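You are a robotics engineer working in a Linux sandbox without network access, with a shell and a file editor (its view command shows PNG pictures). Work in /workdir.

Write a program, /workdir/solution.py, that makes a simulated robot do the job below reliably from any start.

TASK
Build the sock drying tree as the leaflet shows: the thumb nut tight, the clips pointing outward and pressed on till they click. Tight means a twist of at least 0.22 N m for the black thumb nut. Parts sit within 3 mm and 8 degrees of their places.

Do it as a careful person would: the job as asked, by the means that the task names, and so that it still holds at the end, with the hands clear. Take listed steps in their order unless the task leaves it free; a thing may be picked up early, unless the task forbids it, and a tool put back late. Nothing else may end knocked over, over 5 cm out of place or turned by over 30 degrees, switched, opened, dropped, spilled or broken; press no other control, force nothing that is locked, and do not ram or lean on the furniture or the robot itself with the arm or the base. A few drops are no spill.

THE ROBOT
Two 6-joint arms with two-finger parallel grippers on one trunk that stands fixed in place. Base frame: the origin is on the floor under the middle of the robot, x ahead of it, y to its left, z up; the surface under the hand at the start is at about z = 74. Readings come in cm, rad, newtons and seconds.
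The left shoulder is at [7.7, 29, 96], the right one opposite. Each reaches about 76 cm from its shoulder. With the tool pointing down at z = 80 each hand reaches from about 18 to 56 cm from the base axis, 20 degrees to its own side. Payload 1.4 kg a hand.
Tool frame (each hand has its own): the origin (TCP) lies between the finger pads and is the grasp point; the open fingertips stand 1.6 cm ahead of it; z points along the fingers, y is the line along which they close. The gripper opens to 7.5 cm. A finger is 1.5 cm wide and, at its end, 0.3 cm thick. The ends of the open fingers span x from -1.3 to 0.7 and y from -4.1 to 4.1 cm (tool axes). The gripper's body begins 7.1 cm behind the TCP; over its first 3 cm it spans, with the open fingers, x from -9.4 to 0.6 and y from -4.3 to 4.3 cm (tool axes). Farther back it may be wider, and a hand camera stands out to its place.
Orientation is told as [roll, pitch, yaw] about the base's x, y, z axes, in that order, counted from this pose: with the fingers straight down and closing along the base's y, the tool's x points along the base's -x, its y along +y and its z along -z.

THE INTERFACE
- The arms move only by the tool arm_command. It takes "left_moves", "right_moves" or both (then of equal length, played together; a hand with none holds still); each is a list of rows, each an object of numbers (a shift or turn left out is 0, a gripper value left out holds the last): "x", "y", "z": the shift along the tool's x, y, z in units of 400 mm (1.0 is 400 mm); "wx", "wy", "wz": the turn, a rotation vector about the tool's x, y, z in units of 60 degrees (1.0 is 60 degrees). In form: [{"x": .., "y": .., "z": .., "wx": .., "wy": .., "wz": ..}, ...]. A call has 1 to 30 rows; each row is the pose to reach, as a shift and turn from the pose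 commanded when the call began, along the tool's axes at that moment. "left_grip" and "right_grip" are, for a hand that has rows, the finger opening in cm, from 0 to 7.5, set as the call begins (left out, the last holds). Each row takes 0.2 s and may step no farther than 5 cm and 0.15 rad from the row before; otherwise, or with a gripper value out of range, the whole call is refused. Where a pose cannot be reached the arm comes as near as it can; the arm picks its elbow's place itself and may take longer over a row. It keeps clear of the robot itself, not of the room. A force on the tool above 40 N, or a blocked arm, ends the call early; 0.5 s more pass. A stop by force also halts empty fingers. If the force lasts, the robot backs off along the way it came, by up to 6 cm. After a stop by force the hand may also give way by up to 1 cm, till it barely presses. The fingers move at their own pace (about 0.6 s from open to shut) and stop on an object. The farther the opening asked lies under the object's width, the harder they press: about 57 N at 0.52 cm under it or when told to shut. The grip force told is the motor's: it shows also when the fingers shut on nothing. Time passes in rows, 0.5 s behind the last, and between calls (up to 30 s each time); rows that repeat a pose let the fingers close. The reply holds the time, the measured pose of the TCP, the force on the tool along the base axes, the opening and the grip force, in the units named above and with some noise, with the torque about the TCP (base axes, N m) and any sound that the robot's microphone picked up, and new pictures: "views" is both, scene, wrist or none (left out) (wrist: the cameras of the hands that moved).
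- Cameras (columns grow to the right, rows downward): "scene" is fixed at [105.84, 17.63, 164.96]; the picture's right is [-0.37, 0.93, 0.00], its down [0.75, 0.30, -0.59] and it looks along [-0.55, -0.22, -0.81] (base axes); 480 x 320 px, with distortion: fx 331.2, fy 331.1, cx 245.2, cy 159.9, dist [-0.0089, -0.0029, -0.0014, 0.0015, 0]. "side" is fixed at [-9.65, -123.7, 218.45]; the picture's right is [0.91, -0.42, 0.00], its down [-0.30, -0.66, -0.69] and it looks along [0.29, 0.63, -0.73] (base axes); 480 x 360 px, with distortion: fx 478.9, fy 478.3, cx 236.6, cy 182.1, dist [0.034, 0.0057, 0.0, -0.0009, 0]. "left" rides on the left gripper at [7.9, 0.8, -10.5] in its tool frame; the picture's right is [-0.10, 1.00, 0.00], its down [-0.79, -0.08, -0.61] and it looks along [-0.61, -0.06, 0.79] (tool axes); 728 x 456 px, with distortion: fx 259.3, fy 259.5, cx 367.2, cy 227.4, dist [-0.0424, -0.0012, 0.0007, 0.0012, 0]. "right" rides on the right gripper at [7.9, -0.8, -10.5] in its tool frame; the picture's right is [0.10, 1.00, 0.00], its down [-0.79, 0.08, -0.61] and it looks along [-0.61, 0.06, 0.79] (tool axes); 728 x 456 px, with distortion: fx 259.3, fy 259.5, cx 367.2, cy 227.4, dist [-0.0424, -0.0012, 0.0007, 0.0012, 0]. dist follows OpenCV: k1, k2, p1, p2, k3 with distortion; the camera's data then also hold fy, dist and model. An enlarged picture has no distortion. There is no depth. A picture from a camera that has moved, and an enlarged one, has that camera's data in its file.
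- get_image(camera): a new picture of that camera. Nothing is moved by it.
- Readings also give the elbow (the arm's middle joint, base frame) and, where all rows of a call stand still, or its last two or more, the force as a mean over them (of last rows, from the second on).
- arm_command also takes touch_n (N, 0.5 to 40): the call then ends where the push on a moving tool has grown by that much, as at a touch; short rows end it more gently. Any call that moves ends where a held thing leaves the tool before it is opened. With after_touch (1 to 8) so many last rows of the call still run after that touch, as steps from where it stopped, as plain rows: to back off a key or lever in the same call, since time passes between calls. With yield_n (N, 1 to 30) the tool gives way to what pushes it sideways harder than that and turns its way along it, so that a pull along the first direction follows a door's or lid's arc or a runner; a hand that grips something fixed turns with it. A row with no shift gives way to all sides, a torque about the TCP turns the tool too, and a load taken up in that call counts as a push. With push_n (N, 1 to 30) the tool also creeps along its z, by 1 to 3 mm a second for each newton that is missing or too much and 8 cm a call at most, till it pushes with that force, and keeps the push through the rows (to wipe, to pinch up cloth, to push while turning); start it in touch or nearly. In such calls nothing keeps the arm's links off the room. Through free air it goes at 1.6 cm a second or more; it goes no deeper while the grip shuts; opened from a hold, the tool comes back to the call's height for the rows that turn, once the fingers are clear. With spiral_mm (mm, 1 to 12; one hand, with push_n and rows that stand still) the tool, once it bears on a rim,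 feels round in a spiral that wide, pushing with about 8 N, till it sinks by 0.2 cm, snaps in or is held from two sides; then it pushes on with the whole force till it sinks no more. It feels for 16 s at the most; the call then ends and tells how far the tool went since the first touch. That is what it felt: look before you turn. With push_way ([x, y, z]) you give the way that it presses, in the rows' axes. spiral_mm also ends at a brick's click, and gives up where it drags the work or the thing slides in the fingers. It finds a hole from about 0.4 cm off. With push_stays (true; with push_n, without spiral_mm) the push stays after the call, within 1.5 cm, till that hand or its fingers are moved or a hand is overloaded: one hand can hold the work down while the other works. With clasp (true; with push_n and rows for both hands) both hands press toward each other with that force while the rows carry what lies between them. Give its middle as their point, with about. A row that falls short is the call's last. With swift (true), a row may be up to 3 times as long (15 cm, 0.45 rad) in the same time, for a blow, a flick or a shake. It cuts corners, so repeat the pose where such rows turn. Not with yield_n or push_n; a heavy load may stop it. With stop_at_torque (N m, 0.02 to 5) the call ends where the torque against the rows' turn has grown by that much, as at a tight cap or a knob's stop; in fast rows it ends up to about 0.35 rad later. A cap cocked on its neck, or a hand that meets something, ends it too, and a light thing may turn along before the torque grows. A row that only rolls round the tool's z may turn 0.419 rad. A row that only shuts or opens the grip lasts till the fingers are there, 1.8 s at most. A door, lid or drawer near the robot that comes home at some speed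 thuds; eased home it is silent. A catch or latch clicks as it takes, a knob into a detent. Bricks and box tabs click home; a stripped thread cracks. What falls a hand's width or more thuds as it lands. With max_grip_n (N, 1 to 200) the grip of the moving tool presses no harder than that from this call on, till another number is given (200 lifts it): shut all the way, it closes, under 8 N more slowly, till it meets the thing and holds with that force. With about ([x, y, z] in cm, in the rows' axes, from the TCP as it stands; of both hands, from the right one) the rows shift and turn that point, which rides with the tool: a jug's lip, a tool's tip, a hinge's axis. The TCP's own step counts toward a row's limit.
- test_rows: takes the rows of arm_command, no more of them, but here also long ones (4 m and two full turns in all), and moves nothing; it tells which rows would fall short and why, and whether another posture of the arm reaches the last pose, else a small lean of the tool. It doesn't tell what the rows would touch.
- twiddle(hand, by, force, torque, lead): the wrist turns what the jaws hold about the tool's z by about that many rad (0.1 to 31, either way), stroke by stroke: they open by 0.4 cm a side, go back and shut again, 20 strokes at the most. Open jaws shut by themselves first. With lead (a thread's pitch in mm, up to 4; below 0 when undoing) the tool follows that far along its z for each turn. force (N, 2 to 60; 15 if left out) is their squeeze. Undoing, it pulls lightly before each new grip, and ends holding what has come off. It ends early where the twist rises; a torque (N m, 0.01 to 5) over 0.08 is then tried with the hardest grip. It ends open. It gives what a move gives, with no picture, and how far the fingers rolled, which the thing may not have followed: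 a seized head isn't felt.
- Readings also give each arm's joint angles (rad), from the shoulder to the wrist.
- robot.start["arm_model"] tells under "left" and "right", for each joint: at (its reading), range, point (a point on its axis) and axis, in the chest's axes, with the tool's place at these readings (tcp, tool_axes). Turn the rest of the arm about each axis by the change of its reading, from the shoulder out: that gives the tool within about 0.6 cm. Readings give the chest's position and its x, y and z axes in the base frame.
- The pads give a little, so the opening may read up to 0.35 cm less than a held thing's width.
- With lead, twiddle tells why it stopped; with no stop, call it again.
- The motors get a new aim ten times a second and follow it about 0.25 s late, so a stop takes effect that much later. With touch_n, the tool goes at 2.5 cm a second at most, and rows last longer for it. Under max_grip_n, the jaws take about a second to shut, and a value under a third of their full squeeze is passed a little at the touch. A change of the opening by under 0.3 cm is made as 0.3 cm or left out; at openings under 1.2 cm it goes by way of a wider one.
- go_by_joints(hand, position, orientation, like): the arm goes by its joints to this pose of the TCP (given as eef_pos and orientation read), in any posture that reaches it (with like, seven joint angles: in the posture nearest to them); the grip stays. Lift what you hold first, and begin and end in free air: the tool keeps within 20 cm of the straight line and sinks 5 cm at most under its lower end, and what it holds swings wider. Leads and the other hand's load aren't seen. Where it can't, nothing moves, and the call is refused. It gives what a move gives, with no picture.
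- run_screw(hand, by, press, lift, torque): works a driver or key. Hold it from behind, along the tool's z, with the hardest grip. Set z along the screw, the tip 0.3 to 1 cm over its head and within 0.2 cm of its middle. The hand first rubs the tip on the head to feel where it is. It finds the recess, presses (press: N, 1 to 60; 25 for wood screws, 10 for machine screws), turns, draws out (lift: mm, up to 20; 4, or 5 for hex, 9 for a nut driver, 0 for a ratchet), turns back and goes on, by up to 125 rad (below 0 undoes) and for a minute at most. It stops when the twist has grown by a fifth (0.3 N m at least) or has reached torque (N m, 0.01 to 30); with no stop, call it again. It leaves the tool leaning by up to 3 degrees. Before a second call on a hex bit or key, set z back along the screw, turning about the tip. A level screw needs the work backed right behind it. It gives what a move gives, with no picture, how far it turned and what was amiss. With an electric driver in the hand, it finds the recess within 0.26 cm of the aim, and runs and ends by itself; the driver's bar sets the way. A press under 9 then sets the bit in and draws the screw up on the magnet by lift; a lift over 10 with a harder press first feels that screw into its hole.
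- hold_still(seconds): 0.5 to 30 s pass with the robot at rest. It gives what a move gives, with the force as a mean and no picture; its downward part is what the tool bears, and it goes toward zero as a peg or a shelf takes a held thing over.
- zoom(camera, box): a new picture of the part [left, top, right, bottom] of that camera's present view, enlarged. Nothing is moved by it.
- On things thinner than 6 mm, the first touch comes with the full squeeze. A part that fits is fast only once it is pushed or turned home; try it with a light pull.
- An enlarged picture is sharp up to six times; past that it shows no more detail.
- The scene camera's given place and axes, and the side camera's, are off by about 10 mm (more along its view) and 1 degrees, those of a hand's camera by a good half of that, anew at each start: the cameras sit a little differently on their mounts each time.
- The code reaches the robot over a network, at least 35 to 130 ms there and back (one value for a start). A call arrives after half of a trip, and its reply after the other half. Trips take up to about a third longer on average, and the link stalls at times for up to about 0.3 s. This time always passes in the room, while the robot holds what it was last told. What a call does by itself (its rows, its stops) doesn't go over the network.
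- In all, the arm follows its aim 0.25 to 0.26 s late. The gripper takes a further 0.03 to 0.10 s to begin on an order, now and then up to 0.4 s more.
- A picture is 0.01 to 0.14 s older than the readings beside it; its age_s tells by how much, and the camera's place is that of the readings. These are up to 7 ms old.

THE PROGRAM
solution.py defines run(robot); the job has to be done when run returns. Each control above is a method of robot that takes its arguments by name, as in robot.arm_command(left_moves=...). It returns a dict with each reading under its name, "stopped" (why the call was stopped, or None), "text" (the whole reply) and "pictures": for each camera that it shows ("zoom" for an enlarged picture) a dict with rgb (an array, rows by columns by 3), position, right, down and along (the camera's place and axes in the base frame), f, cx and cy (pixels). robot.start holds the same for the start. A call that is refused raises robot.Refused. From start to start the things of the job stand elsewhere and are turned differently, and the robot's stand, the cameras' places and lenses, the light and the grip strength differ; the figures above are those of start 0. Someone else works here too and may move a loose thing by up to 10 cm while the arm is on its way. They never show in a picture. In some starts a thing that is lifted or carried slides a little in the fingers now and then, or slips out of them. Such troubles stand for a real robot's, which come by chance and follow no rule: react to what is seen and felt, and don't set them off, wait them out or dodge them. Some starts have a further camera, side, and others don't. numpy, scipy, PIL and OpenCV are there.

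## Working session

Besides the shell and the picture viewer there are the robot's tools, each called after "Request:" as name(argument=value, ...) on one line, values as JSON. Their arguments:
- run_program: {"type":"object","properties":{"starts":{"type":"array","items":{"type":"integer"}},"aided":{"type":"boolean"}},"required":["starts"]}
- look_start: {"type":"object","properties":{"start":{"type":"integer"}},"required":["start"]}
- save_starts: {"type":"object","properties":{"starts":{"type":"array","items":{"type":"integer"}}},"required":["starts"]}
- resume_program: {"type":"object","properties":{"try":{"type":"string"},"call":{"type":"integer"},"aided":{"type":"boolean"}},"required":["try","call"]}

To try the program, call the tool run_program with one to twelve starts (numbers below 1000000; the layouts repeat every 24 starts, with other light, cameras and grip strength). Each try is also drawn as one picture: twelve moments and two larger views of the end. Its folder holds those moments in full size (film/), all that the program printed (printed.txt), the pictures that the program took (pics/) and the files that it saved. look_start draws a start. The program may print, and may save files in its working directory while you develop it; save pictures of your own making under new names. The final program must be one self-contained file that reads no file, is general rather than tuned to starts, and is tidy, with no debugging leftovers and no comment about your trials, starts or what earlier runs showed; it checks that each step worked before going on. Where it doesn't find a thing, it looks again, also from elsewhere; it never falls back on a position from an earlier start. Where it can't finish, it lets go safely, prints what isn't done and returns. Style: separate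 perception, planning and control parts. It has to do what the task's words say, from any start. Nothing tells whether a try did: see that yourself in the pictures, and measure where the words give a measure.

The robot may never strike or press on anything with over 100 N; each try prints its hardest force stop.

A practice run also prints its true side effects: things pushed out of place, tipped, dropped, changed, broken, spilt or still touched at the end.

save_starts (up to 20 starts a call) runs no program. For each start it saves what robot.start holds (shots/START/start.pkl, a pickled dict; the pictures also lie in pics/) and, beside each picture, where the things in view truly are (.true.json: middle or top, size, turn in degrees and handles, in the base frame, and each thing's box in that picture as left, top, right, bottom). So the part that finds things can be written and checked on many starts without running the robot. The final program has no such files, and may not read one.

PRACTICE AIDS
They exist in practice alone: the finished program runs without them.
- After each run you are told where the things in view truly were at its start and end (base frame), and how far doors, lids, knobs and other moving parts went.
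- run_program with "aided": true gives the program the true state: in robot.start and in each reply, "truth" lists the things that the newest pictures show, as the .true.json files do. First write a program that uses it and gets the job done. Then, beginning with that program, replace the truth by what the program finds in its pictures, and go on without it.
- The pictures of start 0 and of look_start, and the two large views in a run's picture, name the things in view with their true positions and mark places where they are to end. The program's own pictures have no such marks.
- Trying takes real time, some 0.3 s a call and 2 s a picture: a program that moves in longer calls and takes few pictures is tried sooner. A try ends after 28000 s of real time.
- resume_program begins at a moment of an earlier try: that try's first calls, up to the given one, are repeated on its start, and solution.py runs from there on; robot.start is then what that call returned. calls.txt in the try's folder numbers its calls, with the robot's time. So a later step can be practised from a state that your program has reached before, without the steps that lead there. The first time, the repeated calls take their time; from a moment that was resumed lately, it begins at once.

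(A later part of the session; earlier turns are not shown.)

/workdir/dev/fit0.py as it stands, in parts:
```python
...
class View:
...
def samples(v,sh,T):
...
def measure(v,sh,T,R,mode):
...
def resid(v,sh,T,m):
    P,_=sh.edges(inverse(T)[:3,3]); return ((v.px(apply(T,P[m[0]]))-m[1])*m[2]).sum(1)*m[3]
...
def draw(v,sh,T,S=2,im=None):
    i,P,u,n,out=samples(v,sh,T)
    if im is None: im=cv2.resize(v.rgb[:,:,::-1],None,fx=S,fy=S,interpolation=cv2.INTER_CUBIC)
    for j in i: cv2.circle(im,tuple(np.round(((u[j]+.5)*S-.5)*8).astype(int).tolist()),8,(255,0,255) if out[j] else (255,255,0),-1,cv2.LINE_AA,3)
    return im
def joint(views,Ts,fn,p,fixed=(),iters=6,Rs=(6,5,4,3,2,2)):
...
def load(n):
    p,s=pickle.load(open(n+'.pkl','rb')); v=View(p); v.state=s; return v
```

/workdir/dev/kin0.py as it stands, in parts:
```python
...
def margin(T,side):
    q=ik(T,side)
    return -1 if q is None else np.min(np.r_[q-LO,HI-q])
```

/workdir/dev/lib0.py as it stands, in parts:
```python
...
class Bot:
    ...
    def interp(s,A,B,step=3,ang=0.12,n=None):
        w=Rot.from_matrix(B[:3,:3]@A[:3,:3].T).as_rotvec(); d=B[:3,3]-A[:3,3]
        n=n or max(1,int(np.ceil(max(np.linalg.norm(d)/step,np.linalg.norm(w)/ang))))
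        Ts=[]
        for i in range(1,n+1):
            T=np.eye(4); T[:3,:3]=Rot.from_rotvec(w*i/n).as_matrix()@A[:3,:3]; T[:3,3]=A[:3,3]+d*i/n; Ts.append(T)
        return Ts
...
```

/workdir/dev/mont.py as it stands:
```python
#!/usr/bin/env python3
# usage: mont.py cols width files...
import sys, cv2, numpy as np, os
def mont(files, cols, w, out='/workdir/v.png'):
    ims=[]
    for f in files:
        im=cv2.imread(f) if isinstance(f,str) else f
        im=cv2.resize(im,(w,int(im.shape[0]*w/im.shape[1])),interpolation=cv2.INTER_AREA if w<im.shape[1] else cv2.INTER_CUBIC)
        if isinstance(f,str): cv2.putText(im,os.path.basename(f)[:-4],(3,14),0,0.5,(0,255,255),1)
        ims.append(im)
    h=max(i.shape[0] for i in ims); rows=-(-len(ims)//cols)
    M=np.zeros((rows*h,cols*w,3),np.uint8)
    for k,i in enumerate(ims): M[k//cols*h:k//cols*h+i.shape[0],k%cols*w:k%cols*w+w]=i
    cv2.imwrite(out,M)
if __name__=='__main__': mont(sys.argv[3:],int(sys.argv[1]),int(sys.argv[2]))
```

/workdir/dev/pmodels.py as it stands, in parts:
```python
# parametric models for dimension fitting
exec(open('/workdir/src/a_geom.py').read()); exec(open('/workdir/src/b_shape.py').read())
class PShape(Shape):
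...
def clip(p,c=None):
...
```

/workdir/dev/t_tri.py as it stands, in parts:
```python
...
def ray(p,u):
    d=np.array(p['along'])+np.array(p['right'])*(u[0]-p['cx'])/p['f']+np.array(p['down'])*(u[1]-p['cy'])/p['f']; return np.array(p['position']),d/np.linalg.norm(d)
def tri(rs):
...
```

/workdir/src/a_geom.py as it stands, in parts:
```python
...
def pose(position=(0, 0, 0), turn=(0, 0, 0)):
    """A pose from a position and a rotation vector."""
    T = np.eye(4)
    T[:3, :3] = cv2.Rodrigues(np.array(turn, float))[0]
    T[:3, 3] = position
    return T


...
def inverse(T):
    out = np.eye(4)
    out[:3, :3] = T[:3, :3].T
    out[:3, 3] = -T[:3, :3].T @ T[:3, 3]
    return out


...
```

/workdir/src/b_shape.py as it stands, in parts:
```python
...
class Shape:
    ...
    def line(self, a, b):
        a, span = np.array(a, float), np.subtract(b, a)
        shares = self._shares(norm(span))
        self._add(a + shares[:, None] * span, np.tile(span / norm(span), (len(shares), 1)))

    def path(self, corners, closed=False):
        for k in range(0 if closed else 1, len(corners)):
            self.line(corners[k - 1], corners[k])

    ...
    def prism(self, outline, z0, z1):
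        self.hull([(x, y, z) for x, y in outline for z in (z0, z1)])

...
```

View /workdir/v.png

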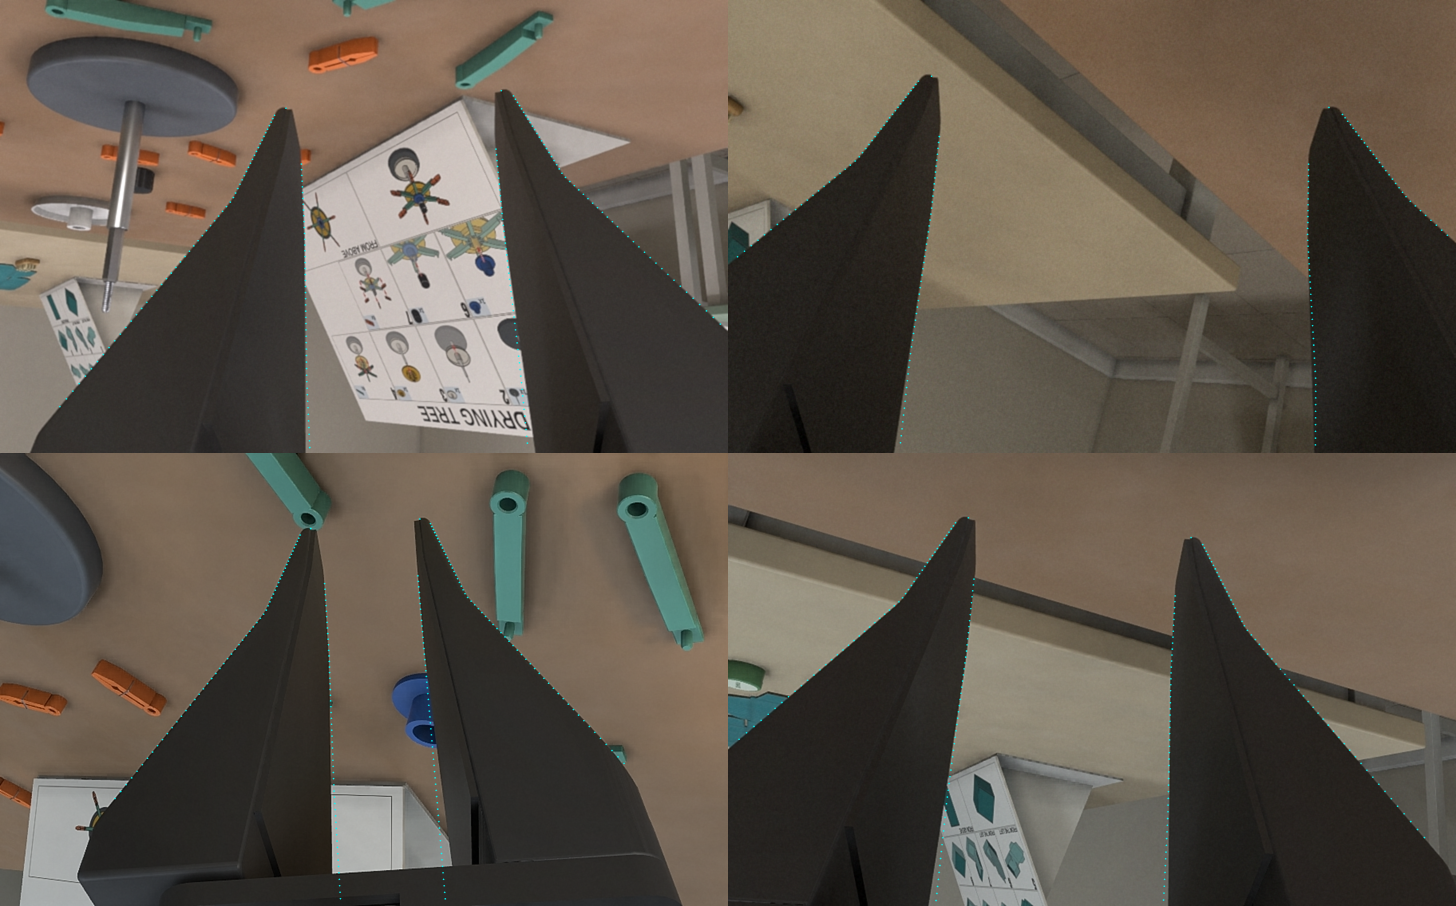

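```bash
cd /workdir/dev; cat > t_beam.py <<'E'
from fit0 import *
import mont
np.set_printoptions(precision=2,suppress=True,linewidth=170)
def beam(p,c=None):
    s=PShape('dark',2,c); o=[(p['x0'],-p['y']),(p['x1'],-p['y']),(p['x1'],p['y']),(p['x0'],p['y'])]
    for z in (p['z0'],p['z1']): s.path([(x,y,z) for x,y in o],True)
    for x,y in o: s.line((x,y,p['z0']),(x,y,p['z1']))
    s.prism(o,p['z0'],p['z1']); return s
P=dict(x0=-8,x1=14,y=42,z0=83,z1=89)
vs=[]
for s in range(24):
    d=pickle.load(open(f'/workdir/shots/{s}/start.pkl','rb'))['pictures']
    vs+=[View(d[c]) for c in ('scene','side') if c in d]
vs=[v for v in vs if len(samples(v,beam(P),inverse(v.T))[0])>90][:14]
Ts=[inverse(v.T) for v in vs]
for R in (10,8,6,4,3,2):
    sh=beam(P); ms=[measure(v,sh,T,R,'e') for v,T in zip(vs,Ts)]; keys=list(P)
    def f(x):
        s=beam(dict(zip(keys,x[:5])),sh.counts); e=x[5:].reshape(-1,6)
        return np.r_[np.concatenate([resid(v,s,pose(d[:3],d[3:])@inverse(v.T),m)/max(.5,R/4) for v,m,d in zip(vs,ms,e)]),(e/[.8,.8,1.2,.012,.012,.012]).ravel()*2]
    x=least_squares(f,np.r_[list(P.values()),np.zeros(6*len(vs))] if R==10 else x,loss='soft_l1',max_nfev=6,x_scale='jac').x
    P=dict(zip(keys,x[:5])); Ts=[pose(d[:3],d[3:])@inverse(v.T) for v,d in zip(vs,x[5:].reshape(-1,6))]
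    print(x[:5])
mont.mont([draw(v,beam(P),T,1) for v,T in zip(vs[:6],Ts)],3,480)
E
python3 t_beam.py
```

```text
[-8.35 15.22 42.32 82.75 88.62]
[-6.4  17.39 42.13 82.56 88.37]
[-6.86 17.05 42.12 82.67 88.48]
[-6.61 17.2  41.91 82.94 88.78]
[-6.55 17.2  41.81 82.99 88.88]
[-6.49 17.21 41.78 82.99 88.91]
```

View /workdir/v.png

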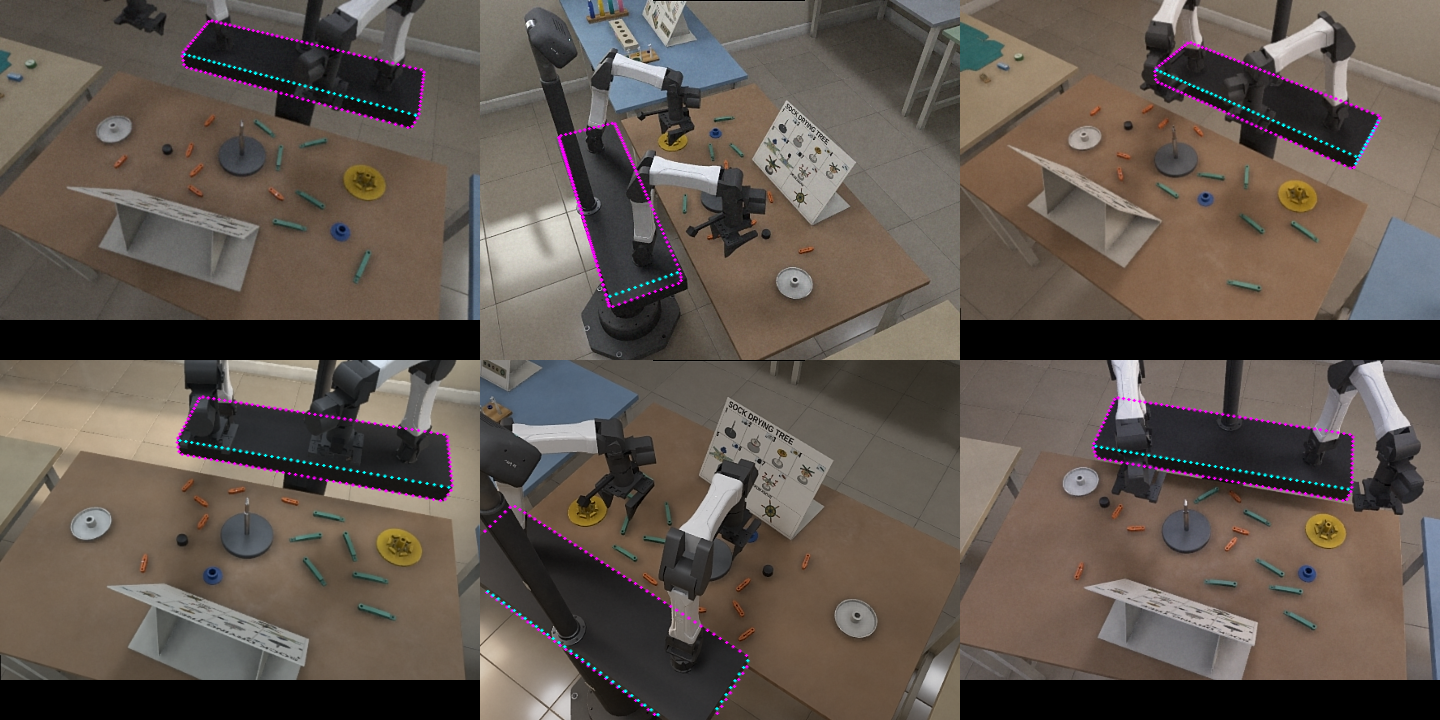

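```bash
cd /workdir; mkdir -p dev/old; cp src/*.py dev/old/; sed -i 's#/workdir/src/#/workdir/dev/old/#g' dev/pmodels.py
cat > src/a_geom.py <<'E'
"""Builds the sock drying tree: drip collar, hub, six arms, clamp collar, thumb nut, six clips.

Lengths are in cm, angles in rad, poses are 4 x 4 matrices in the base frame.
"""
import itertools
import math
from dataclasses import dataclass
from functools import cached_property, lru_cache

import cv2
import numpy as np
from scipy.ndimage import binary_fill_holes, gaussian_filter1d
from scipy.sparse.csgraph import dijkstra
from scipy.spatial import ConvexHull
from scipy.spatial.transform import Rotation

# ======================================================================================
# Geometry
# ======================================================================================

DEG = math.pi / 180
UP = np.array([0.0, 0.0, 1.0])
TABLE = 74.0
FINGERS_DOWN = np.diag([-1.0, 1.0, -1.0, 1.0])


def pose(position=(0, 0, 0), turn=(0, 0, 0)):
    """A pose from a position and a rotation vector."""
    T = np.eye(4)
    T[:3, :3] = cv2.Rodrigues(np.array(turn, float))[0]
    T[:3, 3] = position
    return T


def upright(position, yaw=0.0):
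    return pose(position, (0, 0, yaw))


def tool_pose(position, yaw=0.0, pitch=0.0, roll=0.0):
    """The fingers point down, and with a positive pitch also along the heading `yaw`."""
    return upright(position, yaw) @ pose(turn=(roll, 0, 0)) @ pose(turn=(0, -pitch, 0)) @ FINGERS_DOWN


def inverse(T):
    out = np.eye(4)
    out[:3, :3] = T[:3, :3].T
    out[:3, 3] = -T[:3, :3].T @ T[:3, 3]
    return out


def apply(T, points):
    return np.asarray(points, float) @ T[:3, :3].T + T[:3, 3]


def shifted(T, shift):
    out = T.copy()
    out[..., :3, 3] += shift
    return out


def turn_of(T):
    return Rotation.from_matrix(T[:3, :3]).as_rotvec()


def between(A, B):
    """Shift and turn, along the parent's axes, that lead from pose A to pose B."""
    return np.r_[B[:3, 3] - A[:3, 3], turn_of(B[:3, :3] @ A[:3, :3].T)]


def nudged(T, step):
    """The pose after a shift and a turn about its own origin, along the parent's axes."""
    out = pose(T[:3, 3] + step[:3], step[3:])
    out[:3, :3] = out[:3, :3] @ T[:3, :3]
    return out


def turned_about(T, point, turn):
    """The pose after a turn, along the parent's axes, about a point given in its own frame."""
    out = nudged(T, np.r_[0, 0, 0, turn])
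    return shifted(out, apply(T, point) - apply(out, point))


def spread_of(T, shifts, turns):
    """Covariance of a pose whose standard deviations are given along the axes of T."""
    axes = np.kron(np.eye(2), T[:3, :3])
    return axes @ np.diag(np.r_[shifts, turns] ** 2) @ axes.T


def yaw_of(T):
    return math.atan2(T[1, 0] - T[0, 1], T[0, 0] + T[1, 1])


def tilt_of(T):
    return math.acos(min(1.0, max(-1.0, T[2, 2])))


def wrap(angle, period=2 * math.pi):
    return (angle + period / 2) % period - period / 2


def heading(angle):
    return np.array([math.cos(angle), math.sin(angle), 0.0])


def norm(v):
    return float(np.linalg.norm(v))


def apart(a, b):
    """Level distance of two points."""
    return math.hypot(a[0] - b[0], a[1] - b[1])


E
cat > src/b_shape.py <<'E'
class Shape:
    """The edges that a camera sees of a thing, and the solids that hide what is behind them."""

    def __init__(self, colour, spacing, coloured_up_to=math.inf):
        self.colour, self.spacing, self.coloured_up_to = colour, spacing, coloured_up_to
        self.points, self.tangents = np.zeros((0, 3)), np.zeros((0, 3))
        self.flanks = np.zeros((0, 4))      # x, y, z, radius: where round faces show an outline
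        self.cylinders = []                 # x, y, radius, bottom, top
        self.hulls = []                     # face equations of convex solids
        self.corners = []                   # corner points of every solid

    def _add(self, points, tangents):
        self.points = np.vstack([self.points, points])
        self.tangents = np.vstack([self.tangents, tangents])

    def _shares(self, length, least=1):
        count = max(least, round(length / self.spacing))
        return (np.arange(count) + 0.5) / count

    def line(self, a, b):
        span = np.subtract(b, a)
        shares = self._shares(norm(span))
        self._add(np.array(a) + shares[:, None] * span, np.tile(span / norm(span), (len(shares), 1)))

    def path(self, corners, closed=False):
        for k in range(0 if closed else 1, len(corners)):
            self.line(corners[k - 1], corners[k])

    def ring(self, radius, z, at=(0, 0), gap=0.0):
        """A level circle, left open by `gap` to both sides of the x axis."""
        angle = gap + 2 * (math.pi - gap) * self._shares(2 * (math.pi - gap) * radius, 10)
        c, s, zero = np.cos(angle), np.sin(angle), np.zeros_like(angle)
        self._add(np.c_[at[0] + radius * c, at[1] + radius * s, z + zero], np.c_[-s, c, zero])

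    def cylinder(self, radius, z0, z1, at=(0, 0)):
        self.cylinders.append((*at, radius, z0, z1))
        self.corners.append(np.array([radius * heading(k * 10 * DEG) + (*at, z) for k in range(36) for z in (z0, z1)]))

    def rod(self, radius, z0, z1, at=(0, 0)):
        """A cylinder whose flanks count as edges."""
        self.flanks = np.vstack([self.flanks, [(*at, z0 + s * (z1 - z0), radius) for s in self._shares(z1 - z0)]])
        self.cylinder(radius, z0, z1, at)

    def hull(self, corners):
        self.hulls.append(np.unique(ConvexHull(corners).equations.round(6), axis=0))
        self.corners.append(np.array(corners, float))

    def prism(self, outline, z0, z1):
        self.hull([(x, y, z) for x, y, *_ in outline for z in (z0, z1)])

    @cached_property
    def bounds(self):
        """Middle and radius of a ball round the shape."""
        corners = np.vstack(self.corners)
        middle = (corners.min(0) + corners.max(0)) / 2
        return middle, np.linalg.norm(corners - middle, axis=1).max()

    def edges(self, eye):
        """Points and tangents of all edges and outlines for a camera at `eye`."""
        x, y, z, radius = self.flanks.T
        towards = np.arctan2(eye[1] - y, eye[0] - x)
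        spread = np.arccos(np.minimum(radius / (np.hypot(eye[0] - x, eye[1] - y) + 1e-9), 1))
        outlines = [np.c_[x + radius * np.cos(a), y + radius * np.sin(a), z] for a in (towards + spread, towards - spread)]
        return np.vstack([self.points, *outlines]), np.vstack([self.tangents, np.tile(UP, (2 * len(x), 1))])

    def hides(self, eye, targets, grow):
        """Which of the targets lie in or behind the solids, these grown by a margin."""
        rays = targets - eye
        rays = np.where(np.abs(rays) < 1e-9, 1e-9, rays)
        hidden = np.zeros(len(rays), bool)
        for x, y, radius, z0, z1 in self.cylinders:
            offset = eye[:2] - (x, y)
            a, b = (rays[:, :2] ** 2).sum(1), rays[:, :2] @ offset
            square = b * b - a * (offset @ offset - (radius + grow) ** 2)
            root = np.sqrt(np.maximum(square, 0))
            t0, t1 = (z0 - grow - eye[2]) / rays[:, 2], (z1 + grow - eye[2]) / rays[:, 2]
            enter = np.maximum((-b - root) / a, np.minimum(t0, t1))
            leave = np.minimum((-b + root) / a, np.maximum(t0, t1))
            hidden |= (square > 0) & (enter < leave) & (leave > 0) & (enter < 1)
        for faces in self.hulls:
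            rate = rays @ faces[:, :3].T
            t = -(faces[:, :3] @ eye + faces[:, 3] - grow) / np.where(rate == 0, 1e-12, rate)
            enter, leave = np.where(rate < 0, t, -np.inf).max(1), np.where(rate >= 0, t, np.inf).min(1)
            hidden |= (enter < leave) & (leave > 0) & (enter < 1)
        return hidden


def hexagon(across_flats, z):
    return [across_flats / math.sqrt(3) * heading((30 + 60 * k) * DEG) + z * UP for k in range(6)]


def block(place, z0, z1, radius=0.0, half_length=0.0, half_width=0.0):
    """An obstacle: a rectangle with rounded corners, drawn out along the z axis of its place."""
    return np.r_[inverse(place @ pose((0, 0, (z0 + z1) / 2)))[:3].ravel(), half_length, half_width, radius, (z1 - z0) / 2]


def distances(points, blocks):
    """Signed distance of each point from each block."""
    blocks = np.asarray(blocks, np.float32)
    points = np.concatenate([points, np.ones_like(points[..., :1])], -1).astype(np.float32)
    x, y, z = (np.abs(points @ blocks[:, k:k + 4].T) for k in (0, 4, 8))
    x, y, z = x - blocks[:, 12], y - blocks[:, 13], z - blocks[:, 15]
    flat = np.sqrt(np.maximum(x, 0) ** 2 + np.maximum(y, 0) ** 2) + np.minimum(np.maximum(x, y), 0) - blocks[:, 14]
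    return np.sqrt(np.maximum(flat, 0) ** 2 + np.maximum(z, 0) ** 2) + np.minimum(np.maximum(flat, z), 0)


E
cat > src/c_parts.py <<'E'
# ======================================================================================
# The parts of the kit. Each has its origin at the foot of its bore, with z up.
# ======================================================================================

BASE_TOP, POST_TOP, HEX_TOP, STUD_TOP = 1.8, 12.0, 16.0, 18.2       # on the stand
DISC_TOP, PIN_RADIUS, PIN_TOP, SLEEVE_TOP = 0.6, 1.9, 1.89, 4.2     # on the hub
ARM_HEIGHT, PEG_AT, LEDGE_TOP, PEG_TOP = 1.4, 8.51, 0.436, 1.378    # on an arm
LEAFLET_WIDTH, LEAFLET_HEIGHT, LEAFLET_LEAN = 42.0, 32.0, 27 * DEG


def stand_shape():
    shape = Shape("grey", 0.3, coloured_up_to=BASE_TOP - 0.01)
    shape.ring(7.9, 0.08)
    shape.ring(7.87, 1.735)
    shape.rod(8.0, 0.3, 1.55)
    shape.cylinder(7.87, 0.08, 1.735)
    shape.spacing = 0.2
    shape.rod(0.785, BASE_TOP, POST_TOP)
    shape.ring(0.785, BASE_TOP + 0.03)
    shape.ring(0.785, POST_TOP)
    shape.cylinder(0.55, POST_TOP, HEX_TOP)
    shape.rod(0.29, HEX_TOP + 0.1, STUD_TOP - 0.15)
    shape.ring(0.18, STUD_TOP)
    return shape


def drip_shape():
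    shape = Shape("white", 0.3)
    section = ((6.15, 1.22), (5.885, 1.22), (5.88, 0.0), (5.59, 0.42))
    for radius, z in section:
        shape.ring(radius, z)
    for k in range(20):
        shape.hull([r * heading(a * 18 * DEG) + z * UP for a in (k, k + 1) for r, z in section])
    shape.cylinder(5.88, 0, 0.42)
    shape.spacing = 0.2
    shape.rod(1.49, 0.42, 3.0)
    for radius, z in ((1.49, 3.0), (0.835, 3.0), (1.49, 0.42)):
        shape.ring(radius, z)
    return shape


def hub_shape():
    shape = Shape("yellow", 0.3)
    shape.ring(6.6, 0.49)
    shape.ring(6.6, 0.05)
    shape.rod(6.6, 0.05, 0.49)
    shape.cylinder(6.3, 0, DISC_TOP)
    shape.rod(1.0, DISC_TOP, SLEEVE_TOP - 0.11)
    shape.ring(1.0, SLEEVE_TOP - 0.11)
    shape.path(hexagon(1.05, SLEEVE_TOP), closed=True)
    wedge = ((2.785, -0.805, 0), (3.607, -1.293, 0), (3.607, 1.293, 0), (2.785, 0.805, 0))
    for k in range(6):
        outline = apply(upright((0, 0, 0), (30 + 60 * k) * DEG), wedge)
        shape.path(outline + 1.56 * UP, closed=True)
        shape.path(outline + DISC_TOP * UP, closed=True)
        shape.prism(outline, DISC_TOP, 1.56)
        pin = PIN_RADIUS * heading(60 * k * DEG)[:2]
        shape.ring(0.2, PIN_TOP, pin)
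        shape.cylinder(0.2, DISC_TOP, PIN_TOP, pin)
    return shape


def arm_shape():
    shape = Shape("green", 0.12)
    half, end = 0.58, 9.29
    top = ((0.5, 1.35), (3.0, 1.357), (4.4, 1.331), (5.8, 1.202), (7.58, 1.047))
    shape.ring(0.71, 1.343, gap=0.95)
    shape.ring(0.71, 0, gap=0.95)
    shape.ring(0.338, 1.31)
    shape.rod(0.71, 0, 1.31)
    step = (top[-1], (top[-1][0], LEDGE_TOP), (end, LEDGE_TOP), (end, 0))
    for y in (half, -half):
        shape.path([(x, y, z) for x, z in top + step[1:] + ((0.5, 0),)])
    for x, z in step:
        shape.line((x, half, z), (x, -half, z))
    for near, far in zip(top, top[1:]):
        shape.hull([(x, y, share * z) for y in (half, -half) for x, z in (near, far) for share in (0, 1)])
    shape.prism([(x, y) for x in (7.5, end) for y in (half, -half)], 0, LEDGE_TOP)
    shape.rod(0.25, LEDGE_TOP, PEG_TOP - 0.08, (PEG_AT, 0))
    shape.ring(0.168, PEG_TOP, (PEG_AT, 0))
    return shape


def clamp_shape():
    shape = Shape("blue", 0.15)
    shape.rod(2.8, 0, 0.39)
    shape.rod(1.5, 0.39, 2.4)
    for radius, z in ((2.8, 0), (2.8, 0.39), (1.5, 0.39), (1.5, 2.4), (1.047, 2.4)):
        shape.ring(radius, z)
    return shape


def nut_shape():
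    shape = Shape("dark", 0.1)
    shape.ring(1.536, 2.285)
    shape.ring(1.52, 0.05)
    shape.rod(1.6, 0.25, 2.0)
    shape.cylinder(1.52, 0.05, 2.285)
    return shape


def clip_shape():
    shape = Shape("orange", 0.08)
    top = 1.157
    shape.ring(0.665, 1.14, gap=0.9)
    shape.ring(0.665, 0, gap=0.9)
    shape.ring(0.294, 1.11)
    shape.rod(0.665, 0, 1.11)
    side = [(0.45, 0.594), (3.64, 0.70), (5.03, 0.30)]
    outline = side + [(x, -y) for x, y in reversed(side)]
    for z in (0, top):
        shape.path([(x, y, z) for x, y in outline])
    for x, y in outline[1:-1]:
        shape.line((x, y, 0), (x, y, top))
    shape.prism(outline, 0, top - 0.01)
    shape.path([(2.2, 0.1, top), (0.674, 0.1, top), (0.674, -0.1, top), (2.2, -0.1, top)])
    for sign in (1, -1):
        shape.path([(2.89, sign * 0.1, top), (3.125, sign * 0.335, top), (3.4, sign * 0.06, top)])
    return shape


@dataclass(eq=False)
class Kind:
    name: str
    shape: Shape
    count: int
    period: float           # the turn after which it looks the same; 0 for a round part
    length: float           # seen from above
    middle: tuple           # of its coloured body
    solids: tuple           # for keeping clear: x from, x to, radius, top

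    def blocks(self, place):
        return [block(place @ pose(((x0 + x1) / 2, 0, 0)), 0, top, radius, (x1 - x0) / 2) for x0, x1, radius, top in self.solids]

    @cached_property
    def probes(self):
        """A few points, spread evenly over its edges."""
        points = self.shape.points
        chosen, gap = [0], np.linalg.norm(points - points[0], axis=1)
        while gap.max() > 0.7 and len(chosen) < 60:
            chosen.append(gap.argmax())
            gap = np.minimum(gap, np.linalg.norm(points - points[chosen[-1]], axis=1))
        return points[chosen]


STAND = Kind("stand", stand_shape(), 1, 0, 16.0, (0, 0, 1.2),
             ((0, 0, 8, BASE_TOP), (0, 0, 0.8, POST_TOP), (0, 0, 0.58, HEX_TOP), (0, 0, 0.3, STUD_TOP)))
DRIP = Kind("drip collar", drip_shape(), 1, 0, 12.3, (0, 0, 0.7), ((0, 0, 6.15, 1.22), (0, 0, 1.5, 3.0)))
HUB = Kind("hub", hub_shape(), 1, 60 * DEG, 13.2, (0, 0, 0.4),
           ((0, 0, 6.6, DISC_TOP), (0, 0, 3.85, 1.56), (0, 0, 2.2, PIN_TOP), (0, 0, 1.0, SLEEVE_TOP)))
ARM = Kind("arm", arm_shape(), 6, 360 * DEG, 10.0, (4.1, 0, 0.7), ((0, 8.7, 0.65, ARM_HEIGHT),))
CLAMP = Kind("clamp collar", clamp_shape(), 1, 0, 5.6, (0, 0, 0.6), ((0, 0, 2.8, 0.4), (0, 0, 1.5, 2.4)))
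NUT = Kind("thumb nut", nut_shape(), 1, 0, 3.2, (0, 0, 1.15), ((0, 0, 1.6, 2.3),))
CLIP = Kind("clip", clip_shape(), 6, 360 * DEG, 5.7, (2.1, 0, 0.6), ((0, 4.4, 0.68, 1.2),))
KINDS = (STAND, DRIP, HUB, ARM, CLAMP, NUT, CLIP)


def hub_seat(stand, hex_yaw):
    return upright(apply(stand, POST_TOP * UP), hex_yaw)


def arm_seat(hub, slot):
    return hub @ upright((0, 0, DISC_TOP), slot * 60 * DEG) @ pose((PIN_RADIUS, 0, 0))


def clamp_seat(hub):
    return hub @ pose((0, 0, DISC_TOP + ARM_HEIGHT))


def clip_seat(arm):
    return arm @ pose((PEG_AT, 0, LEDGE_TOP))


def leaflet_blocks(foot):
    """The board and its easel, from the middle of its lower edge, with x pointing behind it."""
    board = foot @ pose(turn=(0, LEAFLET_LEAN, 0)) @ pose((5, 0, 0))
    return [block(board, 0, LEAFLET_HEIGHT + 1, 0, 5.3, LEAFLET_WIDTH / 2 + 1),
            block(foot @ pose((11, 0, 0)), 0, 8, 0, 7, LEAFLET_WIDTH / 2 + 1)]


E
cat > src/d_robot.py <<'E'
# ======================================================================================
# The robot's build: kinematics, and the hand's shape for seeing and for keeping clear
# ======================================================================================

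SIDES = {"left": 1, "right": -1}
SHOULDER = np.array([6.0, 30.0, 96.0])
SHOULDER_OFFSET, UPPER_ARM, FOREARM, WRIST, ELBOW_BEND = 2.0, 26.4, 25.22, 7.39, 0.2402
TOOL_OFFSET = np.array([4.4, 0.0, 16.63])
JOINT_LOW = np.array([-2.58, -1.536, 0.42, -1.536, -1.536, -2.059])
JOINT_HIGH = np.array([2.58, 2.059, 3.054, 1.536, 1.536, 2.059])
JOINT_AXES = ((2, 1), (1, 1), (1, 1), (1, 1), (0, -1), (2, 1))      # axis of the link's frame, sense
STIFFNESS = np.array([80.0, 75.0, 80.0, 14.0, 10.0, 10.0])          # N m a rad
FRICTION_LAG = np.array([4, 11, 9, 6, 5, 5]) * 1e-3                 # first guess, in rad
LINK_WEIGHTS = ((1, (0, 0, 13), 15.0), (2, (0, 0, 12.6), 10.0), (4, (0, 0, 0), 8.5), (6, (-4.4, 0, -9), 7.0))
SHOULDER_BEAM = block(pose((5.3, 0, 0)), 83, 89, 0, 12, 42)
TRUNK = block(pose((0, 0, 0)), 0, 160, 7)

FINGER_FRONT, FINGER_TIP = 0.62, 1.62
FINGER_SECTIONS = ((FINGER_TIP, -0.55, 0.3), (0.38, -1.67, 0.505), (-1.06, -2.55, 0.754), (-4.96, -5.75, 2.38),
                   (-7.1, -9.4, 2.8))                               # z, x of the back, thickness


def shoulder(side):
    return SHOULDER * (1, side, 1)


def link_frames(q, side):
    """Frames of the six joints and of the tool, for one posture or an array of them."""
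    q = np.asarray(q, float) + (0, 0, -ELBOW_BEND, ELBOW_BEND, 0, 0)
    origins = (shoulder(side), (SHOULDER_OFFSET, 0, 0), UPPER_ARM * UP, FOREARM * UP, WRIST * UP, (0, 0, 0))
    frames, frame = [], np.eye(4)
    for k, (axis, sense) in enumerate(JOINT_AXES):
        step = np.broadcast_to(pose(origins[k]), q.shape[:-1] + (4, 4)).copy()
        i, j, angle = (axis + 1) % 3, (axis + 2) % 3, sense * q[..., k]
        step[..., i, i] = step[..., j, j] = np.cos(angle)
        step[..., j, i], step[..., i, j] = np.sin(angle), -np.sin(angle)
        frame = frame @ step
        frames.append(frame)
    return frames + [frame @ pose(TOOL_OFFSET)]


def forward(q, side):
    return link_frames(q, side)[-1]


def posture(tool, side):
    """Joint angles for one tool pose or an array of them; NaN where the arm is too short."""
    x, z = tool[..., :3, 0], tool[..., :3, 2]
    wrist = tool[..., :3, 3] - tool[..., :3, :3] @ TOOL_OFFSET - shoulder(side)
    swing = np.arctan2(wrist[..., 1], wrist[..., 0])
    out = np.stack([np.cos(swing), np.sin(swing), 0 * swing], -1)
    pitch = np.arctan2((z * out).sum(-1), z[..., 2]) % (2 * math.pi)
    ahead = (wrist * out).sum(-1) - SHOULDER_OFFSET - WRIST * np.sin(pitch)
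    above = wrist[..., 2] - WRIST * np.cos(pitch)
    cosine = (ahead ** 2 + above ** 2 - UPPER_ARM ** 2 - FOREARM ** 2) / (2 * UPPER_ARM * FOREARM)
    bend = np.arccos(np.where(np.abs(cosine) < 1, cosine, np.nan))
    lean = np.arctan2(ahead, above) - np.arctan2(FOREARM * np.sin(bend), UPPER_ARM + FOREARM * np.cos(bend))
    sideways = np.arcsin(np.clip((z * np.cross(UP, out)).sum(-1), -1, 1))
    x_unrolled = out * np.cos(pitch)[..., None] - UP * np.sin(pitch)[..., None]
    roll = np.arctan2((x * np.cross(z, x_unrolled)).sum(-1), (x * x_unrolled).sum(-1))
    return np.stack([swing, lean, bend + ELBOW_BEND, pitch - lean - bend - ELBOW_BEND, sideways, roll], -1)


def jacobian(q, side, point):
    """How a point that rides with the tool shifts and turns with each joint."""
    frames = link_frames(q, side)
    axes = np.array([sense * frame[:3, axis] for frame, (axis, sense) in zip(frames, JOINT_AXES)])
    levers = point - np.array([frame[:3, 3] for frame in frames[:6]])
    return np.vstack([np.cross(axes, levers).T, axes.T])


def weight_torques(q, side):
    frames, torques = link_frames(q, side), np.zeros(6)
    for link, centre, weight in LINK_WEIGHTS:
        torques -= weight / 100 * jacobian(q, side, apply(frames[link], centre))[2] * (np.arange(6) <= link)
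    return torques


@lru_cache(maxsize=32)
def hand_shape(opening):
    shape = Shape("dark", 0.12)
    for sign in (1, -1):
        slices = [[(x, sign * (opening / 2 + y), z) for x in (FINGER_FRONT, back) for y in (thickness, 0)]
                  for z, back, thickness in FINGER_SECTIONS]
        for low, high in zip(slices, slices[1:]):
            shape.hull(low + high)
        shape.path([corners[0] for corners in slices[:4]])
        shape.path([corners[3] for corners in slices[:3]])
        shape.line(*[(FINGER_FRONT, sign * (opening / 2 + y), FINGER_TIP) for y in (0.02, 0.22)])
    shape.prism([(x, y) for x in (-9.4, 0.7) for y in (-6.5, 6.5)], -18, -5.7)
    return shape


@lru_cache(maxsize=32)
def hand_balls(opening, side):
    """Centres and radii of balls that cover the hand and its camera, in the tool frame."""
    balls = []
    z, back, thickness = np.array(FINGER_SECTIONS[::-1]).T
    for level in (FINGER_TIP, 0.7, -0.5, -1.8, -3.1, -4.4, -5.7):
        rear, outer = np.interp(level, z, back), np.interp(level, z, thickness)
        for x in np.linspace(rear, FINGER_FRONT, 2 + int(-rear / 1.5)):
            balls += [(x, sign * (opening / 2 + outer), level, 0.0) for sign in (1, -1)]
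    wide = max(3.2, opening / 2 + 1.3)
    balls += [(x, y, -8.4, 1.8) for x in (-0.6, -3.1, -5.6, -8.1) for y in np.linspace(-wide, wide, 4)]
    balls += [(-4.4, 0, -11.5, 3.8), (-4.4, 0, -16.6, 5.0), (-4.4, 0, -21, 9.5)]
    balls += [(x, 0.5 * side, -12.2, 1.5) for x in (0.5, 2.8, 5.1)] + [(8.5, 0.8 * side, -11.3, 2.4)]
    return np.array(balls)


E
cat > src/e_vision.py <<'E'
# ======================================================================================
# Perception: pictures, colours, and the fit of a shape's edges to a picture
# ======================================================================================

TABLE_TINT = np.array([0.6, 0.48, 0.375], np.float32)
COLOURS = {     # hue, saturation and brightness, once the table has been given its tint
    "table": ((12, 38), (0.22, 0.58), (0.2, 9)),
    "yellow": ((36, 65), (0.55, 1), (0.15, 9)),
    "green": ((100, 190), (0.18, 1), (0.1, 9)),
    "blue": ((200, 260), (0.42, 1), (0.08, 9)),
    "orange": ((0, 32), (0.62, 1), (0.2, 9)),
    "white": ((0, 360), (0, 0.2), (0.42, 9)),
    "grey": ((0, 360), (0, 0.25), (0.08, 0.55)),
    "dark": ((0, 360), (0, 1), (0, 0.2)),
}


def camera_pose(picture):
    axes = np.c_[picture["right"], picture["down"], picture["along"]]
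    return pose(picture["position"], Rotation.from_matrix(axes).as_rotvec())


class Lens:
    """A camera's place and the way that it maps points to pixels."""

    def __init__(self, picture, place):
        self.place, self.eye = place, place[:3, 3]
        self.size = np.array(picture["rgb"].shape[1::-1])
        self.focal = np.array([picture["f"], picture.get("fy", picture["f"])], float)
        self.centre = np.array([picture["cx"], picture["cy"]], float)
        self.bend = np.array(picture.get("dist", np.zeros(5)), float)

    def local(self, points):
        return (np.asarray(points) - self.eye) @ self.place[:3, :3]

    def pixels(self, points):
        local = self.local(points)
        flat = np.clip(local[..., :2] / np.maximum(local[..., 2:], 0.3), -1.9, 1.9)
        x, y, r2 = flat[..., 0], flat[..., 1], (flat ** 2).sum(-1)
        k1, k2, p1, p2, _ = self.bend
        scale = 1 + k1 * np.minimum(r2, 3.2) + k2 * np.minimum(r2, 3.2) ** 2
        bent = [x * scale + 2 * p1 * x * y + p2 * (r2 + 2 * x * x), y * scale + p1 * (r2 + 2 * y * y) + 2 * p2 * x * y]
        return np.stack(bent, -1) * self.focal + self.centre

    def shows(self, pixels, border=4):
        return ((pixels > border) & (pixels < self.size - 1 - border)).all(-1)

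    def on_level(self, pixels, z):
        """Where the rays through these pixels meet a level plane."""
        flat = cv2.undistortPoints(((pixels - self.centre) / self.focal).reshape(-1, 1, 2), np.eye(3), self.bend)[:, 0]
        rays = np.c_[flat, np.ones(len(flat))] @ self.place[:3, :3].T
        return self.eye + rays * ((z - self.eye[2]) / np.minimum(rays[:, 2:], -1e-3))

    def silhouette(self, shape, place):
        image = np.zeros(self.size[::-1], np.uint8)
        for corners in shape.corners:
            cv2.fillConvexPoly(image, cv2.convexHull(self.pixels(apply(place, corners)).round().astype(np.int32)), 1)
        return image

    def unhidden(self, points, blockers):
        """Which points are not behind one of the blockers, each a shape with its place."""
        seen = np.ones(len(points), bool)
        rays = points - self.eye
        lengths = np.linalg.norm(rays, axis=1)
        for shape, place in blockers:
            middle, radius = apply(place, shape.bounds[0]) - self.eye, shape.bounds[1] + 0.2
            share = np.clip(rays @ middle / lengths ** 2, 0, 1)
            near = seen & (np.linalg.norm(share[:, None] * rays - middle, axis=1) < radius)
            if near.any():
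                back = inverse(place)
                seen[near] = ~shape.hides(apply(back, self.eye), apply(back, points[near]), 0.05)
        return seen


class View(Lens):
    def __init__(self, picture, place, gain):
        super().__init__(picture, place)
        self.rgb = picture["rgb"].astype(np.float32) / 255 * gain
        self.hsv = cv2.cvtColor(cv2.GaussianBlur(self.rgb, (0, 0), 0.8), cv2.COLOR_RGB2HSV)

    def mask(self, colour):
        low, high = np.array(COLOURS[colour], np.float32).T
        found = cv2.inRange(self.hsv, low, high + 1e-3) > 0
        if colour == "dark":
            found |= self.mask("grey") & (self.hsv[..., 2] < 0.4)
        return found


def colour_gain(pictures):
    """Factors for red, green and blue that give the table, in the upper part of the pictures, its tint."""
    pixels = np.vstack([picture["rgb"][:190:4, 120:-120:4].reshape(-1, 3) for picture in pictures]).astype(np.float32) / 255
    hue, saturation, value = cv2.cvtColor(pixels[None], cv2.COLOR_RGB2HSV)[0].T
    brown = (hue > 5) & (hue < 42) & (saturation > 0.15) & (saturation < 0.62) & (value > 0.15)
    return TABLE_TINT / np.median(pixels[brown] if brown.any() else pixels, 0)


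def looked_up(image, pixels):
    columns, rows = np.clip(pixels.round().astype(int), 0, np.array(image.shape[1::-1]) - 1).T
    return image[rows, columns]


@dataclass
class Edges:
    """The visible edge points of a shape at a place."""
    points: np.ndarray      # in the shape's frame
    pixels: np.ndarray
    normals: np.ndarray     # across the edge in the picture; on the outline they point outward
    outline: np.ndarray


def visible_edges(view, shape, place, blockers):
    eye = apply(inverse(place), view.eye)
    points, tangents = shape.edges(eye)
    world = apply(place, points)
    pixels = view.pixels(world)
    along = view.pixels(apply(place, points + 0.01 * tangents)) - pixels
    lengths = np.linalg.norm(along, axis=1)
    keep = view.shows(pixels) & (lengths > 0.003 * view.focal[0] / np.maximum(view.local(world)[:, 2], 1))
    keep &= ~shape.hides(eye, points, -0.012)
    keep[keep] = view.unhidden(world[keep], blockers)
    points, pixels, normals = points[keep], pixels[keep], along[keep, ::-1] * (-1, 1) / lengths[keep, None]
    body = view.silhouette(shape, place).astype(int)
    side = looked_up(body, pixels - 4 * normals) - looked_up(body, pixels + 4 * normals)
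    return Edges(points, pixels, normals * np.where(side < 0, -1, 1)[:, None], (side != 0) & (points[:, 2] < shape.coloured_up_to))


def edge_offsets(image, pixels, normals, reach):
    """Along each normal, the offset and strength of the best edge within reach. In a mask it must fall outward."""
    steps = np.arange(-reach - 3, reach + 3.1, 0.5)
    profiles = 0
    for aside in (-1.5, 0, 1.5):
        grid = (pixels + aside * normals[:, ::-1] * (1, -1))[:, None] + steps[:, None] * normals[:, None]
        profiles += cv2.remap(image, grid.astype(np.float32), None, cv2.INTER_LINEAR, borderMode=cv2.BORDER_REPLICATE) / 3
    if image.ndim == 2:
        strength = -gaussian_filter1d(profiles, 3, axis=1, order=1) * 12
    else:
        strength = np.linalg.norm(gaussian_filter1d(profiles, 1.6, axis=1, order=1), axis=2) * 45
    peak = (strength >= np.roll(strength, 1, 1)) & (strength > np.roll(strength, -1, 1)) & (np.abs(steps) <= reach)
    score = peak * strength * np.exp(-0.85 * (steps / reach) ** 2)
    rows, best = np.arange(len(pixels)), score.argmax(1).clip(1, len(steps) - 2)
    before, at, after = (strength[rows, best + k] for k in (-1, 0, 1))
    offsets = steps[best] + 0.25 * (before - after) / np.minimum(before - 2 * at + after, -1e-6)
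    found = (score[rows, best] > 0) & (at > 0.25)
    return np.where(found, offsets, 0), np.where(found, np.minimum(at, 1), 0)


@dataclass
class Fit:
    place: np.ndarray
    information: np.ndarray     # what the picture alone tells about a shift and turn from that place
    pull: np.ndarray            # and the way in which it pulls
    seen: float = 0.0           # length of the visible edges
    outline: float = 0.0        # share of the outline that lies on an edge of the picture
    detail: float = 0.0         # the same for all edges
    colour: float = 0.0         # share of the outline with the right colour inside

    @property
    def good(self):
        return self.seen > 2.5 and self.outline > 0.55 and self.colour > 0.6

    @property
    def merit(self):
        return self.outline + self.detail + self.colour


class Fitter:
    """Finds the place of a shape in a view, from a guess with its covariance."""

    MODEL_ERROR, PIXEL_ERROR, INDEPENDENT_POINTS = 0.015, 0.4, 20

    def __init__(self, view, shape, blockers):
        self.view, self.shape, self.blockers = view, shape, blockers
        self.mask = cv2.morphologyEx(view.mask(shape.colour).astype(np.float32), cv2.MORPH_CLOSE, np.ones((5, 5)))

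    def fit(self, guess, spread, starts=()):
        """The best fit, begun at the guess or else at each of the starts."""
        spread = spread + np.diag([1e-6] * 3 + [1e-9] * 3)
        fits = [self._refine(self._slide(start, spread), start, spread) for start in (starts or [guess])]
        return max(fits, key=lambda fit: fit.merit)

    def _scale(self, place):
        """Pixels a cm."""
        return self.view.focal[0] / max(3.0, self.view.local(apply(place, self.shape.bounds[0]))[2])

    def _slide(self, place, spread):
        """Shifts the shape across the picture to where it best covers its colour."""
        view, scale = self.view, self._scale(place)
        across = view.place[:3, :2]
        doubt = 3 * scale * math.sqrt(np.linalg.eigvalsh(across.T @ spread[:3, :3] @ across).max())
        if doubt < 10:
            return place
        window = int(min(doubt, 240) / 3)
        body, field = view.silhouette(self.shape, place)[::3, ::3], (2 * self.mask - 1)[::3, ::3]
        for shape, at in self.blockers:
            if shape.colour in ("dark", self.shape.colour):
                field = field * (1 - view.silhouette(shape, at)[::3, ::3])
        template = 2.0 * body.astype(np.float32) - cv2.dilate(body, np.ones((9, 9)))
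        scores = cv2.matchTemplate(np.pad(field, window), template, cv2.TM_CCORR)
        offsets = np.stack(np.meshgrid(*[np.arange(-window, window + 1)] * 2), -1)
        scores = scores - 0.05 * body.sum() * (offsets ** 2).sum(-1) / window ** 2
        return shifted(place, across @ offsets.reshape(-1, 2)[scores.argmax()] * 3 / scale)

    def _refine(self, place, guess, spread):
        prior = np.linalg.inv(spread)
        fit = Fit(place, np.zeros((6, 6)), np.zeros(6))
        for coarse, reach in ((True, 24), (True, 12), (True, 6), (False, 4), (False, 3), (False, 2.5)):
            edges = visible_edges(self.view, self.shape, fit.place, self.blockers)
            use = edges.outline if coarse else np.ones(len(edges.points), bool)
            if use.sum() < 8:
                continue
            offsets, weights = edge_offsets(self.mask if coarse else self.view.rgb, edges.pixels[use], edges.normals[use], reach)
            found = edges.pixels[use] + offsets[:, None] * edges.normals[use]
            for _ in range(3):
                fit = self._step(fit.place, edges.points[use], found, edges.normals[use], weights, reach, guess, prior)
        return self._rate(fit)

    def _step(self, place, points, found, normals, weights, reach, guess, prior):
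        view, scale = self.view, self._scale(place)
        world = apply(place, points)
        local = view.local(world)
        misses = ((found - view.pixels(world)) * normals).sum(1)
        slopes = np.c_[normals, -(normals * local[:, :2]).sum(1) / local[:, 2]] * view.focal[0] / local[:, 2:]
        slopes = slopes @ view.place[:3, :3].T
        rows = np.c_[slopes, np.cross(world - place[:3, 3], slopes)]
        weights = weights / (1 + (misses / max(0.7, reach / 4)) ** 2)
        weights *= min(1, self.INDEPENDENT_POINTS / (weights.sum() + 1e-9))
        weights /= self.PIXEL_ERROR ** 2 + (self.MODEL_ERROR * scale) ** 2
        information, pull = rows.T @ (weights[:, None] * rows), rows.T @ (weights * misses)
        step = np.linalg.solve(information + prior, pull - prior @ between(guess, place))
        return Fit(nudged(place, step), information, pull - information @ step)

    def _rate(self, fit):
        edges = visible_edges(self.view, self.shape, fit.place, self.blockers)
        if edges.outline.sum() >= 8:
            tolerance = max(1.3, 0.03 * self._scale(fit.place))
            offsets, weights = edge_offsets(self.view.rgb, edges.pixels, edges.normals, tolerance + 1)
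            on_edge = (weights > 0) & (np.abs(offsets) < tolerance)
            fit.seen = len(on_edge) * self.shape.spacing
            fit.outline, fit.detail = on_edge[edges.outline].mean(), on_edge.mean()
            fit.colour = looked_up(self.mask, edges.pixels - 5 * edges.normals)[edges.outline].mean()
        return fit


def candidates(view, hand_mask):
    """Kinds and rough places of the patches of a part's colour and size that lie on the table."""
    table, found = view.mask("table"), []
    barred = cv2.dilate(hand_mask, np.ones((11, 11))) > 0
    barred[:2] = barred[-2:] = barred[:, :2] = barred[:, -2:] = True
    for kind in KINDS:
        mask = (view.mask(kind.shape.colour) & (hand_mask == 0)).astype(np.uint8)
        mask = cv2.morphologyEx(mask, cv2.MORPH_CLOSE, np.ones((3, 3)))
        if kind in (STAND, DRIP, NUT):
            mask = cv2.morphologyEx(mask, cv2.MORPH_OPEN, np.ones((5, 5)))
        count, labels, stats, _ = cv2.connectedComponentsWithStats(mask)
        for label in np.nonzero(stats[1:, 4] >= 20)[0] + 1:
            patch = labels == label
            around = (cv2.dilate(patch.astype(np.uint8), np.ones((11, 11))) > 0) & ~cv2.dilate(mask, np.ones((5, 5))).astype(bool)
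            if barred[patch].any() or table[around].mean() < 0.45:
                continue
            spots = view.on_level(np.argwhere(patch)[:, ::-1].astype(float), TABLE + kind.middle[2])
            centre, (a, b), angle = cv2.minAreaRect(spots[:, :2].astype(np.float32))
            if 0.6 * kind.length < max(a, b) < 1.35 * kind.length + 2.5 and (kind.period > 3 or min(a, b) > 0.55 * kind.length):
                place = upright((*centre, TABLE), (angle + 90 * (b > a)) * DEG if kind.period > 3 else 0.0)
                found.append((kind, place @ pose((-kind.middle[0], 0, 0))))
    return found


def hex_scores(view, stand, yaws, blockers):
    """How well the corners of the stand's hexagon, at each of the yaws, lie on edges of the picture."""
    axis = apply(stand, np.linspace(POST_TOP + 0.5, HEX_TOP - 0.4, 30)[:, None] * UP)
    axis = axis[view.shows(view.pixels(axis)) & view.unhidden(axis, blockers)]
    if len(axis) < 12:
        return np.zeros(len(yaws))
    towards = math.atan2(*(view.eye - axis[0])[1::-1])
    away, aside = apart(view.eye, axis[0]), np.arange(-0.9, 0.9, 0.005)
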